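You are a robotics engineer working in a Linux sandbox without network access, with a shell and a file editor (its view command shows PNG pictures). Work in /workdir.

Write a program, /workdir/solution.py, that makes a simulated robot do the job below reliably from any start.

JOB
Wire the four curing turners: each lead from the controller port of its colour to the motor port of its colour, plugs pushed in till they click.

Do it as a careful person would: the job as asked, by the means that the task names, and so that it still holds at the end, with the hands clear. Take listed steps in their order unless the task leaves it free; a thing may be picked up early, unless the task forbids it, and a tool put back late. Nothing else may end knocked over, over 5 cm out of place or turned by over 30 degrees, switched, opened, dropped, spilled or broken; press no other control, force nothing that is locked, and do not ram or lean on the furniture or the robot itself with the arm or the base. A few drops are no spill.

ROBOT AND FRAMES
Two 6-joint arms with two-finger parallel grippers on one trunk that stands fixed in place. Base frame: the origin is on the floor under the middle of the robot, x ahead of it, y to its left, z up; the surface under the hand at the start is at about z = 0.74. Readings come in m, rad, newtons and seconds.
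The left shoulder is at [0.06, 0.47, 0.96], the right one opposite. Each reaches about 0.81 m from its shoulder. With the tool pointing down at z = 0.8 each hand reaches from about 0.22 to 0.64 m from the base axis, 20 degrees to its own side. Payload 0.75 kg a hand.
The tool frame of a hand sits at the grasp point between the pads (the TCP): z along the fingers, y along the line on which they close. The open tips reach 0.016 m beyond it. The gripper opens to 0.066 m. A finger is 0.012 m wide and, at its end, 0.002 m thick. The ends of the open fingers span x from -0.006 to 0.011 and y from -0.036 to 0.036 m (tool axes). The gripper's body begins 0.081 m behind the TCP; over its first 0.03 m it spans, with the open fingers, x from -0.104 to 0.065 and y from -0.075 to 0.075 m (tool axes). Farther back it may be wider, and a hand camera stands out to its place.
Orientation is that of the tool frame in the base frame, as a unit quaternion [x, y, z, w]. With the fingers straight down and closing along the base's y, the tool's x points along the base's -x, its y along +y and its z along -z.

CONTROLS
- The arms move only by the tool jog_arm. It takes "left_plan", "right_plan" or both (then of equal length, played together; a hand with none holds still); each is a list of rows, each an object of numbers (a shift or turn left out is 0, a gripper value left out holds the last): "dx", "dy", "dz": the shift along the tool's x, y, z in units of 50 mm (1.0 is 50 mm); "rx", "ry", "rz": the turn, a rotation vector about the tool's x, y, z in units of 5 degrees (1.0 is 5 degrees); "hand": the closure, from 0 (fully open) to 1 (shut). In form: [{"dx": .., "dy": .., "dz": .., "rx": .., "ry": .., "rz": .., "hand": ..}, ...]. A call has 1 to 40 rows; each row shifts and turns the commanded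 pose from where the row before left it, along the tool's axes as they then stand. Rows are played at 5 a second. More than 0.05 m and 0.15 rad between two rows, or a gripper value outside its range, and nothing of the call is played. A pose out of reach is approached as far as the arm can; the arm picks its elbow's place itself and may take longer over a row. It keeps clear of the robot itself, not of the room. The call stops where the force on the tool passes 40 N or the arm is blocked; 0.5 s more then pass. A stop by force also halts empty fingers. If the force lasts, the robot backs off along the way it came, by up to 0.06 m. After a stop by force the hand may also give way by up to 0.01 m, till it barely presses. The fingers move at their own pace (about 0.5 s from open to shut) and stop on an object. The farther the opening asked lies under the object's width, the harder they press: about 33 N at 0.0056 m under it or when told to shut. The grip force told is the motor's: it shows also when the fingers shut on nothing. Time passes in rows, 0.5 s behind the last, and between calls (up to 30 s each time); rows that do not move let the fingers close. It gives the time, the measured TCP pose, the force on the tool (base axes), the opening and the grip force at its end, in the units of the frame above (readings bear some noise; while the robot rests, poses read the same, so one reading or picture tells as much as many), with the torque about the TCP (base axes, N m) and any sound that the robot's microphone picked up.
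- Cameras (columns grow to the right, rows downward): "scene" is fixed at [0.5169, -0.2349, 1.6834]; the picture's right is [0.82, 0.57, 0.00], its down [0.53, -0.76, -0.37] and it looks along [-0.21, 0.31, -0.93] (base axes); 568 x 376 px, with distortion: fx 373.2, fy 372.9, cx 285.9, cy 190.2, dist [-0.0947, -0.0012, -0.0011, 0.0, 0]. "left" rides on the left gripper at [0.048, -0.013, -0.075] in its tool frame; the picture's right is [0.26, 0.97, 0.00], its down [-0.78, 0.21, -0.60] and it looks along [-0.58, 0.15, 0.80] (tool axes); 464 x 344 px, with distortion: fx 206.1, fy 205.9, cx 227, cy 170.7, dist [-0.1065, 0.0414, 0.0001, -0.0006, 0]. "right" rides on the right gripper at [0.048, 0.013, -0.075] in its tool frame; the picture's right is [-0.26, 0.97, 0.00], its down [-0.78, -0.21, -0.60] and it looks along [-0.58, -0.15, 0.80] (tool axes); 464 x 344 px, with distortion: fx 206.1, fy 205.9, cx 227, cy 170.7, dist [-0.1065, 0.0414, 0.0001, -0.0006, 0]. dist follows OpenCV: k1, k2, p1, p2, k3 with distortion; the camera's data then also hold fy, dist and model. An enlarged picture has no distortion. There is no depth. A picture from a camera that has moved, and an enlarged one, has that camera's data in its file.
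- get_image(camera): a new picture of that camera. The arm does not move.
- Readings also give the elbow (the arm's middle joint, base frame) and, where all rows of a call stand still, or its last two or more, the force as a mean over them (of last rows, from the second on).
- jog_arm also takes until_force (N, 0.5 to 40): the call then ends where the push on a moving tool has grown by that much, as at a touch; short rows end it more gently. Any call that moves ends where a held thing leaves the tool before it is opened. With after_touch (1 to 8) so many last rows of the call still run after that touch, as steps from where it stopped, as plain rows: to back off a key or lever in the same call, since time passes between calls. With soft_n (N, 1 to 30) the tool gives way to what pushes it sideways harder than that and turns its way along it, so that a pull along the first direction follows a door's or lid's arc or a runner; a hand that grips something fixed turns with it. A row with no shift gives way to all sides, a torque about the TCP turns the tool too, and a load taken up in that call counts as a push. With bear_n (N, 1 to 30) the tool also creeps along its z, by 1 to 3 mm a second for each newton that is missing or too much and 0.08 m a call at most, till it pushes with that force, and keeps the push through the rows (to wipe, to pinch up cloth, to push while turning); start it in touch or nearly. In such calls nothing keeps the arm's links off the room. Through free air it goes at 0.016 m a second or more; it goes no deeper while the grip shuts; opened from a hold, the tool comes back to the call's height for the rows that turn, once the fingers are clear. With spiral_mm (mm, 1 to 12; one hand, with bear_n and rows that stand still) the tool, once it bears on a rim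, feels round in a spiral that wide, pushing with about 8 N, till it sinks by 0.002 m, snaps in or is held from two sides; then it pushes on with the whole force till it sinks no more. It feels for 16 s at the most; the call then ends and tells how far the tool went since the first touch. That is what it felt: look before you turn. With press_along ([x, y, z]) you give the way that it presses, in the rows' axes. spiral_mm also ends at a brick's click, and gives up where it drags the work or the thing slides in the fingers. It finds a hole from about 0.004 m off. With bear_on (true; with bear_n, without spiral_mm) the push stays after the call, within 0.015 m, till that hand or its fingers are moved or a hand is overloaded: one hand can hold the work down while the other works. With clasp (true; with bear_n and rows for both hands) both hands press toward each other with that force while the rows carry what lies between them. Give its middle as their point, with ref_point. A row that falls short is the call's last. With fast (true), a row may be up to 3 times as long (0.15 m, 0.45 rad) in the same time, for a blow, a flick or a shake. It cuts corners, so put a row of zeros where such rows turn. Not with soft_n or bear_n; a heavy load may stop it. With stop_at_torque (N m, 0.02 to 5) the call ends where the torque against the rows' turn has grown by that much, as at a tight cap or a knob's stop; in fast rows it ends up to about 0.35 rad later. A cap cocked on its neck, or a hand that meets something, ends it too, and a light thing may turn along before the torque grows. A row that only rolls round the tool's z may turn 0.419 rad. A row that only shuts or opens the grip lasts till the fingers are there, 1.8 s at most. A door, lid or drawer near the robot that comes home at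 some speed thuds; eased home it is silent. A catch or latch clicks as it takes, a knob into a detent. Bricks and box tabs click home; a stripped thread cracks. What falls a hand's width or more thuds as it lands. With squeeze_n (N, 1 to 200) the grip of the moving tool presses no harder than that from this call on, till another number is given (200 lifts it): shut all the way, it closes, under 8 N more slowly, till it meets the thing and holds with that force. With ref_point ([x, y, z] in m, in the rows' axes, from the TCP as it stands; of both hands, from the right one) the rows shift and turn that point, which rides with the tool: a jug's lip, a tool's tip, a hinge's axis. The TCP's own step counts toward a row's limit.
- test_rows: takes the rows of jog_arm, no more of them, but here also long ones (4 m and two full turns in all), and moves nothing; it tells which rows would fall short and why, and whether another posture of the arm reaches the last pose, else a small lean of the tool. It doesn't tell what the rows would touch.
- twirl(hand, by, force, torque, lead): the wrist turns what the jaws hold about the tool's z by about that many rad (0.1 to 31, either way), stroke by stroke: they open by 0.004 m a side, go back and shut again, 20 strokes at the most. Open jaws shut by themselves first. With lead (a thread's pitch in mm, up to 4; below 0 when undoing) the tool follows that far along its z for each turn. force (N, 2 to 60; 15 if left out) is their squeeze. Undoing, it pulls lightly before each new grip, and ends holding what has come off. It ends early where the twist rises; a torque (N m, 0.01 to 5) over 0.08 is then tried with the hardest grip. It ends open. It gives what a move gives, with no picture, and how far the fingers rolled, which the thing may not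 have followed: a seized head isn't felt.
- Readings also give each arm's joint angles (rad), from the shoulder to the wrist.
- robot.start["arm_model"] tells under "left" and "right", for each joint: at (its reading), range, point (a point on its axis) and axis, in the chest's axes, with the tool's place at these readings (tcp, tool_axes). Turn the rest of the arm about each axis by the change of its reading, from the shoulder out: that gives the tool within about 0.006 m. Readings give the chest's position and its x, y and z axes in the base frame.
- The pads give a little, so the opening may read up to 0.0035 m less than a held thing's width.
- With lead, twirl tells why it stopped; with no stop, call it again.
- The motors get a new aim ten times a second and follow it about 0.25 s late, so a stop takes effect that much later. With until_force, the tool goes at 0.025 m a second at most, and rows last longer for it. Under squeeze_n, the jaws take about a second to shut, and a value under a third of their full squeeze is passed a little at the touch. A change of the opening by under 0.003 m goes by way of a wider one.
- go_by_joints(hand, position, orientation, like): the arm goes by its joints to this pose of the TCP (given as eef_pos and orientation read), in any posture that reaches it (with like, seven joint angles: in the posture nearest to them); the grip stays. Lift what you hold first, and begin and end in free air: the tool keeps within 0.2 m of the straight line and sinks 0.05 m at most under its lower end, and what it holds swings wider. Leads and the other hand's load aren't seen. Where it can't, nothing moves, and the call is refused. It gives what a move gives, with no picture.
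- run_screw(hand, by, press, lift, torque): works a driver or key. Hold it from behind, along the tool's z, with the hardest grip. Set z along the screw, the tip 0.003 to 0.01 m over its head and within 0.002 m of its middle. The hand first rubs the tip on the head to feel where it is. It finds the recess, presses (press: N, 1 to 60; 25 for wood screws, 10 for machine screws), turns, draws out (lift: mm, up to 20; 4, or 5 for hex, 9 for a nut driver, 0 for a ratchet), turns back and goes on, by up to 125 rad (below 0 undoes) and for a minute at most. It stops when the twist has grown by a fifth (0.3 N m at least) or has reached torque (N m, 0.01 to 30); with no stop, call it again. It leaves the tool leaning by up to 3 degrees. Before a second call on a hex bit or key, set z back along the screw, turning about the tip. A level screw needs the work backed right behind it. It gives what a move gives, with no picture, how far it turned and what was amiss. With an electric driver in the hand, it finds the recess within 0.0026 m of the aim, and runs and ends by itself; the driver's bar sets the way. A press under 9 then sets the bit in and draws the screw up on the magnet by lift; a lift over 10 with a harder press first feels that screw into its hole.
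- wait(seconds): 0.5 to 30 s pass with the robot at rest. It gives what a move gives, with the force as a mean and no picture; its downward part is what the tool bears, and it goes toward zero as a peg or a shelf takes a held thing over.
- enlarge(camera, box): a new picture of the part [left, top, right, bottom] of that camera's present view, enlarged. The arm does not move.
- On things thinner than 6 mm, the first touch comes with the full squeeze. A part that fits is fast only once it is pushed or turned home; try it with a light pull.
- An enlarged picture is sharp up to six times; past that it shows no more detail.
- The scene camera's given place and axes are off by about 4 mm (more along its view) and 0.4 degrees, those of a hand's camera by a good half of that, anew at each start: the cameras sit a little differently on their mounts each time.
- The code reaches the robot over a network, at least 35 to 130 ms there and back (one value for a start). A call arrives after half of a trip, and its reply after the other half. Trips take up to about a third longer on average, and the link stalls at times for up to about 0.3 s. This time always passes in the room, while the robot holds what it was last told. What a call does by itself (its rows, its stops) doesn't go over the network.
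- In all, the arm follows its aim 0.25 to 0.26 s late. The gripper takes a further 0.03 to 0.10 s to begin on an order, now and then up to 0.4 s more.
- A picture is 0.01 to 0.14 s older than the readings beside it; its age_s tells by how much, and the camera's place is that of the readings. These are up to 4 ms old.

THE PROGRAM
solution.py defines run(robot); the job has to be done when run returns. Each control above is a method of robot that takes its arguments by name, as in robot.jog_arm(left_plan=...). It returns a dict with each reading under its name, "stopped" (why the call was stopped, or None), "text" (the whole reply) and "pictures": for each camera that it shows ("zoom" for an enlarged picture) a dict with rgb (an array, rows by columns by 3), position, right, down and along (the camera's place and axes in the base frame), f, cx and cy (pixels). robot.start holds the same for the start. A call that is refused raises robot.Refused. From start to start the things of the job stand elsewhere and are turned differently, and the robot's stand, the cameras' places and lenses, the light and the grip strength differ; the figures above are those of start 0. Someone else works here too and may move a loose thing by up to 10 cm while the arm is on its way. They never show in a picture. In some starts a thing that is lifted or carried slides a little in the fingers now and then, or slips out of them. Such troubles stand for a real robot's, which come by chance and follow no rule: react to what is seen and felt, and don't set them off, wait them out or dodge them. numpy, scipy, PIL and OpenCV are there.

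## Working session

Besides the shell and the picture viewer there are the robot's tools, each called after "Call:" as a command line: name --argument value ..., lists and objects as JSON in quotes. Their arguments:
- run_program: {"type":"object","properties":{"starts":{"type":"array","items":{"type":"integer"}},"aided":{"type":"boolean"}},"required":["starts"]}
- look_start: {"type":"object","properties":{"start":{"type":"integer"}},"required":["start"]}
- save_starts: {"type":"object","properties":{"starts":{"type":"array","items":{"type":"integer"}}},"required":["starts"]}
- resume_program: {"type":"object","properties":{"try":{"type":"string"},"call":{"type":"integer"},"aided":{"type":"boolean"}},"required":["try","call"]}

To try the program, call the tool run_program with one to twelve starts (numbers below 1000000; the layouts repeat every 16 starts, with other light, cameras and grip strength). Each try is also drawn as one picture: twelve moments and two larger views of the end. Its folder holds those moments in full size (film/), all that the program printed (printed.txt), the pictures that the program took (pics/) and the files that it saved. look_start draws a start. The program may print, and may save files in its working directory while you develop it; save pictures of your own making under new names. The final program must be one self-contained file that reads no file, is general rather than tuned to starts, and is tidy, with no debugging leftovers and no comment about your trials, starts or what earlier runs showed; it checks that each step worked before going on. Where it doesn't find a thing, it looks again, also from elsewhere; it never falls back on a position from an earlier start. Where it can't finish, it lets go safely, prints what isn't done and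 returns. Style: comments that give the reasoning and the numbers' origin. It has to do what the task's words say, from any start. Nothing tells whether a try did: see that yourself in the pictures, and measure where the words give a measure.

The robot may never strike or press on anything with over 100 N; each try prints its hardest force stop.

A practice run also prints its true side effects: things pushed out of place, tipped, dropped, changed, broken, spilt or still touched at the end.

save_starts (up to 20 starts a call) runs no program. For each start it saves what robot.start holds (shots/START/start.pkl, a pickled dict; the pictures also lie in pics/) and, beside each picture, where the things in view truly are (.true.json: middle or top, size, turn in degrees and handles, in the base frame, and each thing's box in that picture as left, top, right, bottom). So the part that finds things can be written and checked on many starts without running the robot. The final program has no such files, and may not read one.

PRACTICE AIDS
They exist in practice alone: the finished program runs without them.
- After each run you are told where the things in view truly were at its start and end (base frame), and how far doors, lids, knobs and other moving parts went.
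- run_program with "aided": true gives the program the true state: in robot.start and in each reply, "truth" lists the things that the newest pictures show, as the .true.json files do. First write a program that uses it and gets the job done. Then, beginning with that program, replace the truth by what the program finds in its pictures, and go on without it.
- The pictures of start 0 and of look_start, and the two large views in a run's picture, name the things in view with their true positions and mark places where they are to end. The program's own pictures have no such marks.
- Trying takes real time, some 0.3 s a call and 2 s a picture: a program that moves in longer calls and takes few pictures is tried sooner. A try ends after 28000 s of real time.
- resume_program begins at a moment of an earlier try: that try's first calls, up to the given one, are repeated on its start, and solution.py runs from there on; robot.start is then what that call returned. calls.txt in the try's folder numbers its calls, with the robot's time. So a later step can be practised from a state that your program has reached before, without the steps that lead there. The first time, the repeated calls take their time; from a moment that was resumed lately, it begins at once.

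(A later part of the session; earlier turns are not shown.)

```bash
cd /workdir && cat p1_base.py p2_vision.py
```

```text
from collections import namedtuple
from functools import lru_cache
from itertools import product

import cv2
import numpy as np
from scipy.optimize import least_squares
from scipy.spatial.transform import Rotation

MM = 0.001
DEG = np.pi / 180
COLOURS = ('red', 'yellow', 'green', 'blue')
SIDE = {'left': 1, 'right': -1}
TABLE_Z = 0.74

# A port's frame: origin in the middle of the hole, x into the face, z up.
PORT_Z = 0.78
HOLE_RADIUS = 3.25 * MM
LABEL_SIZE = np.array([31.85, 11.9]) * MM
LABEL_RISE = 24 * MM

# A plug's frame: origin in the middle of its body, x toward the barrel.
BODY = np.array([30.5, 15, 15]) * MM
BODY_ROUNDING = 2.7 * MM
BOOT_LENGTH, BOOT_RADII = 10.5 * MM, (4.6 * MM, 3.0 * MM)
BARREL_LENGTH = 9.5 * MM
TIP = BODY[0] / 2 + BARREL_LENGTH
LYING_Z = TABLE_Z + BODY[2] / 2


# ---------------------------------------------------------------- geometry

def unit(vector):
    return vector / np.linalg.norm(vector)


def frame(position=(0, 0, 0), rotation=None):
    """A pose as a 4 x 4 matrix."""
    pose = np.eye(4)
    pose[:3, 3] = position
    if rotation is not None:
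        pose[:3, :3] = rotation
    return pose


def nudge(step):
    """The pose of a shift and a rotation vector, six numbers in all."""
    return frame(step[:3], cv2.Rodrigues(np.array(step[3:], float))[0])


def turn_of(pose):
    return Rotation.from_matrix(pose[:3, :3]).as_rotvec()


def between(a, b):
    """Pose b as seen from pose a, as a shift and a rotation vector."""
    relative = np.linalg.inv(a) @ b
    return np.r_[relative[:3, 3], turn_of(relative)]


def distance(a, b):
    return np.linalg.norm(a[:3, 3] - b[:3, 3])


def level(position, heading):
    """An upright frame whose x points along this heading."""
    return nudge(np.r_[position, 0, 0, heading])


def heading_of(pose):
    return np.arctan2(pose[1, 0], pose[0, 0])


def wrap(angle):
    return (angle + np.pi) % (2 * np.pi) - np.pi


def carry(pose, points):
    return np.asarray(points) @ pose[:3, :3].T + pose[:3, 3]


def tool_pose(position, heading, lean, roll=0.0):
    """The hand from above, its fingers leaning toward the heading and its camera behind them."""
    turn = Rotation.from_euler('ZXY', [heading, roll, -lean]).as_matrix()
    return frame(position, turn @ np.diag([-1.0, 1.0, -1.0]))


# ---------------------------------------------------------------- pictures

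# Hue and its tolerance (degrees) and the least saturation, once the table is balanced to white.
# Yellow and brass lie only 13 degrees apart, so their bands are narrow.
PAINT = {'red': (1, 14, 0.40), 'yellow': (52, 8, 0.42), 'green': (131, 28, 0.33),
         'blue': (214, 16, 0.36), 'brass': (35, 9, 0.33)}


def white_gain(rgb):
    """Channel gains that make the brightest pale surface, the table, neutral."""
    rgb = rgb.reshape(-1, 3).astype(np.float32)
    value = rgb.max(1)
    pale = (value - rgb.min(1) < 0.3 * value) & (value < 250)
    white = np.median(rgb[pale & (value >= np.percentile(value[pale], 85))], axis=0)
    return white.mean() / white


def camera_pose(picture):
    axes = np.column_stack([picture['right'], picture['down'], picture['along']])
    return frame(picture['position'], Rotation.from_matrix(axes).as_matrix())


class View:
    """A white-balanced pinhole picture with its camera's pose."""

    def __init__(self, picture, gain):
        rgb = np.ascontiguousarray(picture['rgb'])
        self.f, self.centre = picture['f'], np.array([picture['cx'], picture['cy']])
        self.matrix = np.array([[self.f, 0, self.centre[0]], [0, self.f, self.centre[1]], [0, 0, 1]])
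        if 'dist' in picture:
            rgb = cv2.undistort(rgb, self.matrix, np.array(picture['dist'], float))
        self.rgb = rgb.astype(np.float32) * np.float32(gain)
        self.size = np.array(rgb.shape[1::-1])
        self.pose = camera_pose(picture)
        self.hsv = cv2.cvtColor(cv2.GaussianBlur(self.rgb, (0, 0), 0.6), cv2.COLOR_RGB2HSV)
        self.fields = {}

    def paint(self, colour, pale=False):
        """How much each pixel has this colour, from 0 to 1, in light and shadow alike."""
        if (colour, pale) not in self.fields:
            hue, tolerance, least = PAINT[colour]
            least *= 0.58 if pale else 1
            off = np.abs((self.hsv[..., 0] - hue + 180) % 360 - 180)
            # The floor under the brightness keeps the grain of the black fingers from counting.
            saturation = self.hsv[..., 1] * self.hsv[..., 2] / (self.hsv[..., 2] + 6)
            self.fields[colour, pale] = np.float32(np.clip(0.5 + 1.2 * (tolerance - off) / tolerance, 0, 1)
                                                   * np.clip(0.5 + 1.4 * (saturation - least) / least, 0, 1))
        return self.fields[colour, pale]

    def label_paint(self, colour, width):
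        """The same with a label's lettering, up to this many pixels wide, filled in."""
        if colour == 'yellow':
            # Green blurs into brass by way of yellow; such fringes are thin.
            field = cv2.morphologyEx(self.paint(colour), cv2.MORPH_OPEN, np.ones((3, 3)))
        else:
            # White lettering makes a blurred label paler.
            field = self.paint(colour, pale=True)
        return cv2.morphologyEx(field, cv2.MORPH_CLOSE, cv2.getStructuringElement(cv2.MORPH_ELLIPSE, (width, width)))

    def local(self, points):
        return (np.asarray(points) - self.pose[:3, 3]) @ self.pose[:3, :3]

    def project(self, points):
        local = self.local(points)
        return self.centre + self.f * local[..., :2] / np.maximum(local[..., 2:], 0.01)

    def scale(self, point):
        """Pixels per metre at this point."""
        return self.f / max(self.local(point)[2], 0.01)

    def on_plane(self, pixels, height):
        """Where the rays through these pixels meet a level plane."""
        flat = (np.asarray(pixels, float) - self.centre) / self.f
        rays = np.concatenate([flat, np.ones_like(flat[..., :1])], -1) @ self.pose[:3, :3].T
        return self.pose[:3, 3] + rays * (height - self.pose[2, 3]) / np.minimum(rays[..., 2:], -1e-3)

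    def shows(self, pixels, margin=0):
        return np.all((pixels >= margin) & (pixels <= self.size - 1 - margin), axis=-1)


def sample(image, pixels):
    """The image's values at an array of pixel places, rows by columns by 2."""
    return cv2.remap(image, np.float32(pixels), None, cv2.INTER_LINEAR, borderMode=cv2.BORDER_REPLICATE)


def find_edges(view, field, pixels, normals, reach, gap=2.5):
    """How far along its normal each outline point is from the place where the field falls.

    The field tells which edge is meant. The place is then taken halfway between the plain
    colours on both sides, since a hue or saturation step lies off the true edge in a blurred picture.
    Returns the distances in pixels and a weight for each.
    """
    step = 0.5
    lag = int(round(gap / step))
    span = int(np.ceil(reach / step)) + 2 * lag
    along = np.arange(-span, span + 1) * step
    tangents = normals[:, ::-1] * [1, -1]
    grid = pixels[:, None] + along[None, :, None] * normals[:, None]
    grids = [grid + shift * tangents[:, None] for shift in (-1, 0, 1)]
    amount = np.mean([sample(field, g) for g in grids], axis=0)
    rgb = np.mean([sample(view.rgb, g) for g in grids], axis=0)
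    inner = slice(2 * lag, -2 * lag)
    fall = (np.roll(amount, lag, 1) - np.roll(amount, -lag, 1))[:, inner]
    change = np.linalg.norm(np.roll(rgb, 2, 1) - np.roll(rgb, -2, 1), axis=2)[:, inner]
    score = np.maximum(fall, 0) * np.sqrt(change) * (1 - 0.4 * (along[inner] / (reach + step)) ** 2)
    best = score.argmax(1)
    rows = np.arange(len(pixels))
    window = rgb[rows[:, None], (best + 2 * lag)[:, None] + np.arange(-lag, lag + 1)]
    contrast = window[:, 0] - window[:, -1]
    strength = np.linalg.norm(contrast, axis=1)
    share = np.einsum('nkc,nc->nk', window - window[:, -1:], contrast) / (strength[:, None] ** 2 + 1e-6)
    offset = along[best + 2 * lag] + step * (np.clip(share, 0, 1).sum(1) - 0.5 - lag)
    weight = np.clip((fall[rows, best] - 0.08) / 0.25, 0, 1) * np.clip((strength - 4) / 12, 0, 1)
    return offset, weight * view.shows(pixels + offset[:, None] * normals, gap)


def best_shift(field, pixels, normals, reach, band):
    """The shift of a whole outline that best has the field inside it and not outside, and its score."""
    pad = int(np.ceil(reach + band)) + 2
    soft = cv2.GaussianBlur(field, (0, 0), max(0.5 * band, 0.5))
    soft = cv2.copyMakeBorder(soft, pad, pad, pad, pad, cv2.BORDER_REPLICATE)
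    reach = int(reach)
    total = np.zeros((2 * reach + 1,) * 2, np.float32)
    seen = np.all((pixels >= 0) & (pixels < field.shape[::-1]), axis=1)
    for pixel, normal in zip(pixels[seen], normals[seen]):
        inside, outside = (soft[v:v + 2 * reach + 1, u:u + 2 * reach + 1] for u, v in
                           np.rint([pixel - band * normal, pixel + band * normal]).astype(int) + pad - reach)
        total += np.maximum(inside - outside, -0.2)
    v, u = np.unravel_index(total.argmax(), total.shape)
    return np.array([u - reach, v - reach], float), total[v, u] / max(seen.sum(), 1)


def shifted(view, pose, shift):
    """The pose moved across the line of sight by so many pixels."""
    return frame(view.pose[:3, :2] @ shift / view.scale(pose[:3, 3])) @ pose


def fit_pose(view, measure, pose, prior, spread, reaches):
    """Fit a pose to edges, near a prior with this spread (shift and turn in the thing's axes).

    measure(pose, reach) gives outline points in the thing's frame, their normals in the picture,
    the pixels where their edges were found, and weights. Returns the pose, the share of the
    outline that lies on an edge, and the pose's covariance.
    """
    spread = np.asarray(spread, float)
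    for reach in reaches:
        points, normals, found, weight = measure(pose, reach)
        if np.count_nonzero(weight) < 8:
            return pose, 0.0, np.diag(spread ** 2)
        slack = max(0.5, 0.25 * reach)

        def misfit(candidate):
            return np.sum((view.project(carry(candidate, points)) - found) * normals, axis=1)

        for _ in range(4):
            error = misfit(pose)
            slope = np.column_stack([(misfit(pose @ nudge(1e-5 * axis)) - error) / 1e-5 for axis in np.eye(6)])
            # Neighbouring points err alike, so the whole outline counts as 30 points at the most.
            trust = weight / (1 + (error / slack) ** 2) ** 2 / slack ** 2 * min(1, 30 / len(points))
            stiffness = slope.T @ (slope * trust[:, None]) + np.diag(spread ** -2)
            pull = slope.T @ (trust * error) + between(prior, pose) / spread ** 2
            pose = pose @ nudge(-np.linalg.solve(stiffness, pull))
    return pose, float(np.mean((weight > 0.2) & (np.abs(misfit(pose)) < 1.2))), np.linalg.inv(stiffness)


def outward(view, pose, points, directions):
    """Unit normals in the picture for outline points of a port's face, given their outward directions."""
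    base = view.project(carry(pose, points))
    tangents = view.project(carry(pose, points + 1e-4 * np.cross([1, 0, 0], directions))) - base
    normals = tangents[:, ::-1] * [1, -1] / np.linalg.norm(tangents, axis=1, keepdims=True)
    away = view.project(carry(pose, points + 1e-4 * directions)) - base
    return base, normals * np.sign(np.sum(normals * away, axis=1))[:, None]


# ---------------------------------------------------------------- ports

def label_outline():
    """Points along the label's four edges in the port's frame, with their outward directions."""
    points, directions = [], []
    for axis, count in ((0, 8), (1, 14)):
        for sign in (-1, 1):
            edge = np.zeros((count, 2))
            edge[:, axis], edge[:, 1 - axis] = sign, np.linspace(-0.85, 0.85, count)
            points.append(edge * LABEL_SIZE / 2 + [0, LABEL_RISE])
            directions.append(np.tile(sign * np.eye(2)[axis], (count, 1)))
    return (np.insert(np.vstack(part), 0, 0, axis=1) for part in (points, directions))


LABEL_POINTS, LABEL_DIRECTIONS = label_outline()
LABEL_CORNERS = np.array([[0, y * LABEL_SIZE[0] / 2, LABEL_RISE + z * LABEL_SIZE[1] / 2]
                          for y, z in ((1, 1), (-1, 1), (-1, -1), (1, -1))])
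PORT_MARKS = np.vstack([LABEL_CORNERS, np.zeros(3)])
RIM = np.array([[0, np.cos(a), np.sin(a)] for a in np.linspace(0, 2 * np.pi, 16, endpoint=False)])


def find_hole(view, pose, reach):
    """The shift in pixels from the expected hole to a round patch unlike its surround, and its contrast.

    The hole is shiny and mirrors whatever faces it, so any colour counts that differs from the
    face in the same way all round.
    """
    steps = np.arange(-np.ceil(reach), np.ceil(reach) + 0.1, 0.5 if reach < 6 else 1.0)
    shifts = np.stack(np.meshgrid(steps, steps), -1).reshape(-1, 2)
    log = np.log(cv2.GaussianBlur(view.rgb, (0, 0), 0.7) + 12)
    inside, outside = (sample(log, view.project(carry(pose, RIM * HOLE_RADIUS * size)) + shifts[:, None])
                       for size in (0.68, 1.35))
    step = inside - outside
    usual = step.mean(1)
    agree = np.einsum('nkc,nc->nk', step, usual) / (np.linalg.norm(usual, axis=1, keepdims=True) + 1e-6)
    score = np.sort(agree, axis=1)[:, 2:8].mean(1) / np.sqrt(3)
    return shifts[score.argmax()], float(score.max())


def hole_edges(view, pose, shift):
    """The rim's points, normals, found pixels and weights for a hole lying this far from its pose."""
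    points = RIM * HOLE_RADIUS
    pixels, normals = outward(view, pose, points, RIM)
    pixels = pixels + shift
    radius = HOLE_RADIUS * view.scale(pose[:3, 3])
    middle = view.project(pose[:3, 3]) + shift
    core = sample(view.rgb, (middle + 0.6 * (pixels - middle))[None])[0].mean(0)
    face = np.median(sample(view.rgb, (middle + 1.5 * (pixels - middle))[None])[0], axis=0)
    field = np.clip((view.rgb - face) @ (core - face) / (np.sum((core - face) ** 2) + 1), 0, 1)
    offset, weight = find_edges(view, np.float32(field), pixels, normals, max(1, 0.2 * radius),
                                  np.clip(0.4 * radius, 1, 2.5))
    return points, normals, pixels + offset[:, None] * normals, weight


def fit_port(view, colour, guess, spread, search=0.0):
    """Fit a port's label and hole, looked for within 'search' metres of the guess.

    Returns the pose, the share of the label's outline found and the hole's contrast (0 if unseen).
    """
    scale = view.scale(guess[:3, 3])
    field = view.label_paint(colour, 2 * int(1.3 * MM * scale) + 3)
    gap = np.clip(1.2 * MM * scale, 1.0, 2.5)
    pose = guess
    if search:
        shift, _ = best_shift(field, *outward(view, pose, LABEL_POINTS, LABEL_DIRECTIONS),
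                              search * scale, max(1.0, 1.2 * MM * scale))
        pose = shifted(view, pose, shift)

    def label(pose, reach):
        pixels, normals = outward(view, pose, LABEL_POINTS, LABEL_DIRECTIONS)
        offset, weight = find_edges(view, field, pixels, normals, reach, gap)
        return LABEL_POINTS, normals, pixels + offset[:, None] * normals, weight

    reaches = [max(1.5, size * MM * scale) for size in (2.5, 1.5, 0.8, 0.4)]
    pose, share, _ = fit_pose(view, label, pose, guess, spread, reaches)
    if not view.shows(view.project(pose[:3, 3]), HOLE_RADIUS * scale):
        return pose, share, 0.0
    shift, contrast = find_hole(view, pose, max(3.0, 2.5 * MM * scale))
    if contrast < 0.05:
        return pose, share, 0.0
    hole = hole_edges(view, pose, shift)

    def both(pose, reach):
        return [np.concatenate(pair) for pair in zip(label(pose, reach), hole)]

    pose, _, _ = fit_pose(view, both, pose, guess, spread, [max(reaches[0], 4 * np.linalg.norm(shift)), 3, 1.5])
    return pose, share, contrast


def blobs(mask, least):
    contours, _ = cv2.findContours(mask.astype(np.uint8), cv2.RETR_EXTERNAL, cv2.CHAIN_APPROX_NONE)
    return [c[:, 0].astype(float) for c in contours if cv2.contourArea(c) >= least]


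def label_guess(view, contour):
    """The upright port whose label would have this outline, or None if it is no such rectangle."""
    hull = cv2.convexHull(np.float32(contour))
    quad = cv2.approxPolyN(hull, 4).reshape(-1, 2) if len(hull) > 4 else hull.reshape(-1, 2)
    if len(quad) != 4 or cv2.contourArea(np.float32(contour)) < 0.6 * cv2.contourArea(quad):
        return None
    start = view.on_plane(quad.mean(0), PORT_Z + LABEL_RISE) - [0, 0, LABEL_RISE]
    if np.linalg.norm(start - view.pose[:3, 3]) > 0.9:
        return None
    expected = view.project(carry(level(start, 0), LABEL_CORNERS))
    orders = [np.roll(q, k, axis=0) for q in (quad, quad[::-1]) for k in range(4)]
    quad = min(orders, key=lambda q: np.sum((q - expected) ** 2))

    def misfit(x):
        corners = view.project(carry(level(x[:3], x[3]), LABEL_CORNERS))
        return np.r_[(corners - quad).ravel(), (x[2] - PORT_Z) / 0.02, x[3] / (15 * DEG)]

    result = least_squares(misfit, np.r_[start, 0], x_scale=[0.01, 0.01, 0.01, 0.2], max_nfev=20)
    if np.abs(result.fun[:8]).max() > 1.5 + 0.12 * np.linalg.norm(quad[0] - quad[1]):
        return None
    return level(result.x[:3], result.x[3])


def find_ports(view):
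    """All ports in plain sight, as (name, pose); a name is (colour, 'motor' or 'controller')."""
    ports = {}
    for colour in COLOURS:
        for contour in blobs(view.label_paint(colour, 7) > 0.45, 200):
            guess = label_guess(view, contour) if view.shows(contour, 2).all() else None
            if guess is None:
                continue
            pose, share, contrast = fit_port(view, colour, guess, [0.03] * 3 + [5 * DEG, 5 * DEG, 12 * DEG])
            # A label lying on top of a box, or a plug, fits no upright face with a hole at port height.
            if share < 0.7 or contrast < 0.08 or abs(pose[2, 3] - PORT_Z) > 0.05 or pose[2, 2] < np.cos(14 * DEG):
                continue
            around = sample(view.hsv, view.project(carry(pose, RIM * 3 * HOLE_RADIUS))[None])[0]
            brass = np.mean(around[:, 1] * around[:, 2] > 0.3 * (around[:, 2] + 15))
            if 0.25 < brass < 0.7:
                continue
            name = (colour, 'motor' if brass > 0.5 else 'controller')
            if name not in ports or share > ports[name][1]:
                ports[name] = (pose, share)
    return {name: pose for name, (pose, _) in ports.items()}


# ---------------------------------------------------------------- plugs

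def plug_parts():
    """Points on the plug's rounded body and on its boot; each part is convex."""
    angles = np.linspace(0, np.pi / 2, 5)
    corner = np.unique(np.round([[np.cos(a) * np.cos(e), np.sin(a) * np.cos(e), np.sin(e)]
                                 for a in angles for e in angles], 9), axis=0)
    corner = BODY / 2 + BODY_ROUNDING * (corner - 1)
    body = np.vstack([corner * [i, j, k] for i in (-1, 1) for j in (-1, 1) for k in (-1, 1)])
    boot = np.vstack([RIM * radius - [BODY[0] / 2 + back, 0, 0]
                      for radius, back in zip(BOOT_RADII, (0, BOOT_LENGTH))])
    return body, boot


PLUG_PARTS = plug_parts()


def plug_outline(view, pose):
    """Points on the outline of a plug's coloured parts, in its frame, and their normals in the picture."""
    hulls = []
    for part in PLUG_PARTS:
        pixels = np.float32(view.project(carry(pose, part)))
        order = cv2.convexHull(pixels, returnPoints=False)[:, 0]
        hulls.append((part[order], pixels[order]))
    all_points, all_normals = [], []
    for (points, pixels), (_, other), count in zip(hulls, hulls[::-1], (72, 28)):
        sides = np.roll(pixels, -1, 0) - pixels
        lengths = np.linalg.norm(sides, axis=1) + 1e-9
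        ends = np.cumsum(lengths)
        places = (np.arange(count) + 0.5) * ends[-1] / count
        side = np.searchsorted(ends, places)
        share = (1 - (ends[side] - places) / lengths[side])[:, None]
        keep = np.array([cv2.pointPolygonTest(other, tuple(map(float, pixel)), True) < -0.3 * MM * view.scale(
            pose[:3, 3]) for pixel in pixels[side] + share * sides[side]])
        points = points[side] * (1 - share) + np.roll(points, -1, 0)[side] * share
        # The boot's far end runs into the cable and shows no edge.
        keep &= points[:, 0] > -BODY[0] / 2 - BOOT_LENGTH + 0.5 * MM
        all_points.append(points[keep])
        all_normals.append((sides[side, ::-1] * [1, -1] / lengths[side, None])[keep])
    return np.vstack(all_points), np.vstack(all_normals)


def match_plug(view, colour, guesses, search):
    """Of these poses, each shifted by up to 'search' metres, the one whose outline suits best, and its score."""
    best = (guesses[0], -1.0)
    for guess in guesses:
        scale = view.scale(guess[:3, 3])
        points, normals = plug_outline(view, guess)
        shift, score = best_shift(view.paint(colour), view.project(carry(guess, points)), normals,
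                                  search * scale, max(1.0, 1.5 * MM * scale))
        if score > best[1]:
            best = (shifted(view, guess, shift), score)
    return best


def fit_plug(view, colour, pose, prior, spread, held=False):
    """Fit a plug's outline; returns the pose and the share of the outline found."""
    scale = view.scale(pose[:3, 3])

    def measure(pose, reach):
        points, normals = plug_outline(view, pose)
        if held:
            # The finger on the camera's side hides that flank.
            camera_side = np.sign(carry(np.linalg.inv(pose), view.pose[:3, 3])[1])
            keep = (points[:, 1] * camera_side < 4.5 * MM) | (points[:, 0] < -BODY[0] / 2 + 3 * MM)
            points, normals = points[keep], normals[keep]
        pixels = view.project(carry(pose, points))
        offset, weight = find_edges(view, view.paint(colour), pixels, normals, reach,
                                      np.clip(0.8 * MM * scale, 1, 2.5))
        return points, normals, pixels + offset[:, None] * normals, weight

    reaches = [max(1.5, size * MM * scale) for size in (3, 2, 1.2, 0.7, 0.5)]
    return fit_pose(view, measure, pose, prior, spread, reaches)[:2]
```

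```bash
cd /workdir && cat p3_motion.py p4_table.py
```

```text
# ---------------------------------------------------------------- arms

SHOULDER = np.array([0.06, 0.47, 0.96])
WRIST_BEHIND_TCP = 0.2
LIMB = 0.303
OPEN_WIDTH = 0.066


def plan_rows(start, goals, stride):
    """Rows that lead in straight lines from one pose through the others."""
    rows = []
    for goal in goals:
        way = between(start, goal)
        count = int(max(1, np.ceil(np.linalg.norm(way[:3]) / stride), np.ceil(np.linalg.norm(way[3:]) / 0.13)))
        for i in range(count):
            shift = Rotation.from_rotvec(way[3:] * i / count).inv().apply(way[:3] / count)
            values = np.r_[shift / 0.05, way[3:] / count / (5 * DEG)]
            rows.append(dict(zip(('dx', 'dy', 'dz', 'rx', 'ry', 'rz'), map(float, values))))
        start = goal
    return rows


def joint_twists(side, tool):
    """How the tool shifts and turns with each of the six joints, the elbow being up."""
    shoulder, tcp, fingers = SHOULDER * [1, side, 1], tool[:3, 3], tool[:3, 2]
    wrist = tcp - WRIST_BEHIND_TCP * fingers
    line = wrist - shoulder
    pitch = unit(np.cross([0, 0, 1], line))
    elbow = shoulder + line / 2 + np.sqrt(max(LIMB ** 2 - line @ line / 4, 0)) * unit(np.cross(line, pitch))
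    forearm = unit(wrist - elbow)
    axes = np.array([[0, 0, 1], pitch, pitch, forearm, unit(np.cross(fingers, forearm)), fingers])
    return np.vstack([np.cross(axes, tcp - np.array([shoulder, shoulder, elbow, wrist, wrist, wrist])).T, axes.T])


def twisted(pose, twist):
    """The pose shifted and turned about its own origin, in the base's axes."""
    return frame(pose[:3, 3] + twist[:3], nudge(twist)[:3, :3] @ pose[:3, :3])


class Arm:
    """One arm with its camera. Poses are as believed: the readings with the joints' zero errors taken out."""

    def __init__(self, robot, name):
        self.robot, self.name, self.side = robot, name, SIDE[name]
        self.zeros = np.zeros(6)
        self.pad_offset = 0.0
        self.heard = []
        self.note(robot.start)
        picture = robot.start['pictures'][name]
        self.mount = self.given_mount = np.linalg.inv(self.read) @ camera_pose(picture)
        self.gain = white_gain(picture['rgb'])
        self.lens = picture

    def note(self, reply):
        self.read = frame(reply[self.name + '_eef_pos'],
                          Rotation.from_quat(reply[self.name + '_orientation']).as_matrix())
        self.force = np.array(reply[self.name + '_force'])
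        self.width = reply[self.name + '_grip_width']
        self.heard += [line for line in reply['text'].splitlines() if line.startswith('heard')]
        return reply

    @property
    def pose(self):
        return twisted(self.read, joint_twists(self.side, self.read) @ self.zeros)

    def reading(self, pose):
        """What the arm reads when its tool is at this pose."""
        read = pose
        for _ in range(3):
            read = twisted(pose, -joint_twists(self.side, read) @ self.zeros)
        return read

    def wrist(self, tool):
        """Where the wrist would lie from the shoulder for this pose of the tool."""
        return tool[:3, 3] - WRIST_BEHIND_TCP * tool[:3, 2] - SHOULDER * [1, self.side, 1]

    def stretch(self, tool):
        return np.linalg.norm(self.wrist(tool))

    def rows(self, goals, stride):
        return plan_rows(self.read, [self.reading(goal) for goal in goals], stride)

    def jog(self, rows, **options):
        for first in range(0, len(rows), 40):
            reply = self.note(self.robot.jog_arm(**{self.name + '_plan': rows[first:first + 40]}, **options))
            if reply['stopped']:
                break
        return reply

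    def move(self, *goals, width=None, stride=0.03, rest=1, **options):
        """Go through these poses; a last row at rest lets the arm catch up before a picture."""
        rows = self.rows(goals, stride) + [{'dx': 0.0} for _ in range(rest)]
        if width is not None:
            rows[0]['hand'] = 1 - width / OPEN_WIDTH
        return self.jog(rows, **options)

    def settle(self, goal, tolerance, level_only=True):
        """Friction leaves the tool some millimetres off its aim, so the rest is asked for again."""
        for _ in range(6):
            self.move(goal, stride=0.02, rest=0)
            off = self.pose[:3, 3] - goal[:3, 3]
            if np.linalg.norm(off * [1, 1, 0.3]) < tolerance:
                break

    def grip(self, width):
        return self.jog([{'hand': 1 - width / OPEN_WIDTH}])

    def shifted(self, shift):
        return frame(shift) @ self.pose

    def look(self, box=None):
        """A view through the hand's camera, of a box in its picture or of all of it."""
        if box is None:
            picture = self.robot.get_image(camera=self.name)['pictures'][self.name]
        else:
            picture = self.robot.enlarge(camera=self.name, box=[int(v) for v in box])['pictures']['zoom']
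        view = View(picture, self.gain)
        self.read = view.pose @ np.linalg.inv(self.given_mount)
        view.pose = self.pose @ self.mount
        return view

    def look_at(self, points, margin):
        """An enlarged view of these points with a margin in metres."""
        local = carry(np.linalg.inv(self.pose @ self.mount), np.atleast_2d(points))
        return self.look(box_around(self.lens, local, margin))


def box_around(lens, local, margin):
    """The box in a camera's picture around points given in its frame."""
    depth = np.maximum(local[:, 2:], 0.03)
    flat = local[:, :2] / depth
    square = np.minimum(np.sum(flat ** 2, axis=1, keepdims=True), 2)
    flat = flat * (1 + lens['dist'][0] * square + lens['dist'][1] * square ** 2)
    pixels = [lens['cx'], lens['cy']] + lens['f'] * flat
    size = np.array(lens['rgb'].shape[1::-1])
    low = np.clip((pixels - lens['f'] * margin / depth).min(0), 0, size - 40)
    high = np.clip((pixels + lens['f'] * margin / depth).max(0), low + 40, size)
    return np.r_[low, high]


def move_both(arms, goals):
    plans = {name: arms[name].rows([goal], 0.04) for name, goal in goals.items()}
    length = min(40, max(map(len, plans.values())) + 1)
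    robot = next(iter(arms.values())).robot
    plans = {name + '_plan': (rows + [{'dx': 0.0}] * length)[:length] for name, rows in plans.items()}
    reply = robot.jog_arm(**{key: [dict(rows[0], hand=0.0)] + rows[1:] for key, rows in plans.items()})
    for arm in arms.values():
        arm.note(reply)


# ---------------------------------------------------------------- survey

Sighting = namedtuple('Sighting', 'arm read name rays')


def calibrate(arms, sightings):
    """Solve for the ports' poses, the joints' zero errors and the cameras' seats together.

    A sighting holds the rays, in the camera's axes, to a label's corners and its hole. The ports stand
    upright at one height and nearly in one row, which shows how each camera truly leans.
    """
    names = sorted({s.name for s in sightings})
    hands = list(arms.values())
    twists = [joint_twists(s.arm.side, s.read) for s in sightings]

    def unpack(x):
        row, own, errors = np.split(x, [2, 2 + 3 * len(names)])
        own = own.reshape(-1, 3)
        line = level([row[0], 0, PORT_Z], row[1])
        return {name: line @ level([p[0], p[1], 0], p[2]) for name, p in zip(names, own)}, own, errors.reshape(2, 12)

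    def misses(x):
        """By how many millimetres each ray passes its mark."""
        poses, _, errors = unpack(x)
        mounts = [arm.given_mount @ nudge(error[6:]) for arm, error in zip(hands, errors)]
        for s, twist in zip(sightings, twists):
            hand = hands.index(s.arm)
            camera = twisted(s.read, twist @ errors[hand, :6]) @ mounts[hand]
            local = (carry(poses[s.name], PORT_MARKS) - camera[:3, 3]) @ camera[:3, :3]
            yield (local[:, :2] - s.rays * local[:, 2:]).ravel() / MM

    def misfit(x, trust):
        _, own, errors = unpack(x)
        # The readings are said to be some millimetres off at the fingertips, so the joints' errors partly cancel there.
        tips = [(twist @ errors[hands.index(s.arm), :6])[:3] / (8 * MM) for s, twist in zip(sightings, twists)]
        return np.concatenate([t * miss for t, miss in zip(trust, misses(x))] + [
            own[:, 0] / (1 * MM), own[:, 2] / (0.5 * DEG), np.ravel(tips) * np.sqrt(2 / len(tips)),
            (errors / np.repeat([1.2 * DEG, 3.5 * DEG, 2.5 * MM, 0.25 * DEG], 3)).ravel()])

    def rough(s):
        camera = s.read @ s.arm.given_mount
        ray = camera[:3, :3] @ [*s.rays[4], 1]
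        return camera[:3, 3] + ray * (PORT_Z - camera[2, 3]) / ray[2]

    places = [np.median([rough(s) for s in sightings if s.name == name], axis=0) for name in names]
    x = np.r_[np.median(places, axis=0)[0], 0, np.ravel([[0, place[1], 0] for place in places]), np.zeros(24)]
    trust = np.full(len(sightings), 0.2)
    # Tighten step by step, and let sightings that disagree with the rest count less and less.
    for slack in (6, 2, 1, 0.6, 0.6):
        x = least_squares(misfit, x, args=(trust,), x_scale='jac', max_nfev=5).x
        off = np.array([np.sqrt(np.mean(miss ** 2)) for miss in misses(x)])
        trust = 1 / slack / (1 + (off / slack) ** 2)
    poses, _, errors = unpack(x)
    for arm, error in zip(hands, errors):
        arm.zeros, arm.mount = error[:6], arm.given_mount @ nudge(error[6:])
    return {s.name: poses[s.name] for s, miss in zip(sightings, off) if miss < 1.5}


def facing_down(arm, position, lean, roll=0.0):
    """A pose for looking; the camera sits rolled by 15 degrees, and turning against that levels its picture."""
    return tool_pose(position, 0, lean, roll) @ nudge([0, 0, 0, 0, 0, 15 * DEG * arm.side])


def parking(arm):
    return facing_down(arm, [0.29, 0.2 * arm.side, 1.10], 15 * DEG)


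def survey_ports(arms):
    """Find the eight ports and calibrate the arms on them."""
    sightings, ports = [], {}
    # Each round looks from other places: (x, how far to the arm's own side, z, lean).
    rounds = [[(0.37, 0.02, 0.92, 45), (0.39, 0.22, 0.94, 35)],
              [(0.40, 0.10, 0.88, 45), (0.40, 0.30, 0.88, 45)],
              [(0.33, -0.04, 0.93, 50), (0.35, 0.15, 0.95, 38)]]
    for stops in rounds:
        for arm in arms.values():
            for x, y, z, lean in stops:
                arm.move(facing_down(arm, [x, y * arm.side, z], lean * DEG), stride=0.04, rest=2)
                for left in (20, 147, 274):
                    view = arm.look([left, 5, left + 170, 132])
                    for name, pose in find_ports(view).items():
                        rays = (view.project(carry(pose, PORT_MARKS)) - view.centre) / view.f
                        sightings.append(Sighting(arm, arm.read, name, rays))
            arm.move(parking(arm), stride=0.04, rest=0)
        if all(len({s.name for s in sightings if s.arm is arm}) >= 3 for arm in arms.values()):
            ports = calibrate(arms, sightings)
            if len(ports) == 2 * len(COLOURS):
                break
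    return ports


# ---------------------------------------------------------------- the table

# The chart's cells are 1 mm; it spans all of the table that lies between the robot and the ports.
CHART_CORNER, CHART_CELLS = np.array([0.17, -0.5]), (390, 1000)
CABLE_RADIUS = 2.25 * MM
REAR = BODY[0] / 2 + BOOT_LENGTH
Plug = namedtuple('Plug', 'colour pose share')


def cells(points):
    """Chart places, as (column, row), of points in the base frame."""
    return ((np.asarray(points)[..., :2] - CHART_CORNER) / MM)[..., ::-1]


def patch(pose, xs, ys, step=MM):
    """A level grid of points in this frame, over these ranges of its x and y."""
    x, y = np.meshgrid(np.arange(*xs, step), np.arange(*ys, step), indexing='ij')
    return carry(pose, np.stack([x, y, 0 * x], -1))


@lru_cache
def chart_grid(height):
    far = np.array(CHART_CELLS) * MM - MM / 2
    return patch(frame([*CHART_CORNER, height]), (0, far[0]), (0, far[1]))


def blank(image, points, value, margin):
    """Fill the hull of these points, with a margin in pixels."""
    hull = np.int32(np.rint(cv2.convexHull(np.float32(points))))
    cv2.fillConvexPoly(image, hull, value)
    cv2.polylines(image, [hull], True, value, int(2 * margin) + 1)


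def flat(pose, height=None):
    """The pose with its tilt taken out."""
    return level([*pose[:2, 3], pose[2, 3] if height is None else height], heading_of(pose))


def lying_plug(view, colour, place):
    """The plug that best explains a thick patch of colour at this place on the table."""
    guess, _ = match_plug(view, colour, [level(place, h) for h in np.arange(-180, 180, 15) * DEG], 12 * MM)
    prior = level(view.on_plane(view.project(guess[:3, 3]), LYING_Z), heading_of(guess))
    # It may lie on a cable, and the arm's height is known to some millimetres only.
    return Plug(colour, *fit_plug(view, colour, prior, prior, [0.01, 0.01, 0.003, 3 * DEG, 4 * DEG, 15 * DEG]))


class Chart:
    """The table from above: the loose plugs, and where cables and other thick things lie."""

    def __init__(self, views, row):
        self.plugs = []
        self.cables = {colour: np.zeros(CHART_CELLS, np.float32) for colour in COLOURS}
        self.solid = np.zeros(CHART_CELLS, np.float32)
        self.row = row
        for view in views:
            self.add(view)
        for plug in self.plugs:
            for part in PLUG_PARTS:
                blank(self.solid, cells(carry(plug.pose, part)), 1, 0)
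        self.any_cable = np.max(list(self.cables.values()), axis=0)

    def add(self, view):
        grid = chart_grid(LYING_Z)
        pixels, low_pixels = (np.float32(view.project(g)) for g in (grid, chart_grid(TABLE_Z + CABLE_RADIUS)))
        seen = view.shows(pixels) & (self.before_row(grid) > 2 * MM)
        for colour in COLOURS:
            rest = view.paint(colour).copy()
            thickness = cv2.distanceTransform(np.uint8((sample(rest, pixels) > 0.5) & seen), cv2.DIST_L2, 5)
            for _ in range(6):
                # A body is 15 mm thick; two cables side by side make 9 mm.
                cell = np.unravel_index(thickness.argmax(), CHART_CELLS)
                if thickness[cell] < 4.5:
                    break
                cv2.circle(thickness, (int(cell[1]), int(cell[0])), 12, 0, -1)
                plug = lying_plug(view, colour, grid[cell])
                if plug.share < 0.55 or self.before_row(plug.pose[:3, 3]) < 4 * MM:
                    continue
                self.keep(plug)
                for part in PLUG_PARTS:
                    corners = carry(plug.pose, part)
                    blank(rest, view.project(corners), 0, 1.5 * MM * view.scale(plug.pose[:3, 3]))
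                    blank(thickness, cells(corners), 0, 2)
            self.cables[colour] = np.maximum(self.cables[colour], sample(rest, low_pixels) * seen)
            lumps = cv2.morphologyEx(sample(rest, pixels) * seen, cv2.MORPH_OPEN, np.ones((10, 10)))
            self.solid = np.maximum(self.solid, lumps)

    def keep(self, plug):
        """Two views of one plug disagree by less than its width; the clearer one counts."""
        twins = [p for p in self.plugs if p.colour == plug.colour and distance(p.pose, plug.pose) < 13 * MM]
        if all(plug.share > twin.share for twin in twins):
            self.plugs = [p for p in self.plugs if not any(p is twin for twin in twins)] + [plug]

    def before_row(self, points):
        """How far these points lie in front of the ports' faces."""
        return (self.row[:3, 3] - points) @ self.row[:3, 0]

    @staticmethod
    def area(layer, pose, xs, ys):
        """Square millimetres covered in two strips, at these distances on either side of a frame's x axis."""
        return sum(float(sample(layer, cells(patch(pose, xs, (low + MM / 2, high)))).sum())
                   for low, high in (ys, (-ys[1], -ys[0])))

    def follow(self, plug, length):
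        """Frames along a plug's cable, 4 mm apart, each heading toward the plug."""
        pose, frames, lost = flat(plug.pose) @ frame([-REAR, 0, 0]), [], 0
        turns = np.array([0, 8, -8, 16, -16, 26, -26]) * DEG
        for _ in range(int(length / (4 * MM))):
            options = [pose @ level([0, 0, 0], turn) for turn in turns]
            cover = [self.area(self.cables[plug.colour], o, (-13 * MM, -3 * MM), (0, 2 * MM)) / 40 - 0.3 * abs(t)
                     for o, t in zip(options, turns)]
            # Another cable may hide it for a step or two.
            lost = lost + 1 if max(cover) < 0.4 else 0
            if lost > 3:
                break
            pose = options[int(np.argmax(cover))] @ frame([-4 * MM, 0, 0])
            frames.append(pose)
        return frames[:len(frames) - min(lost, 3)]
```

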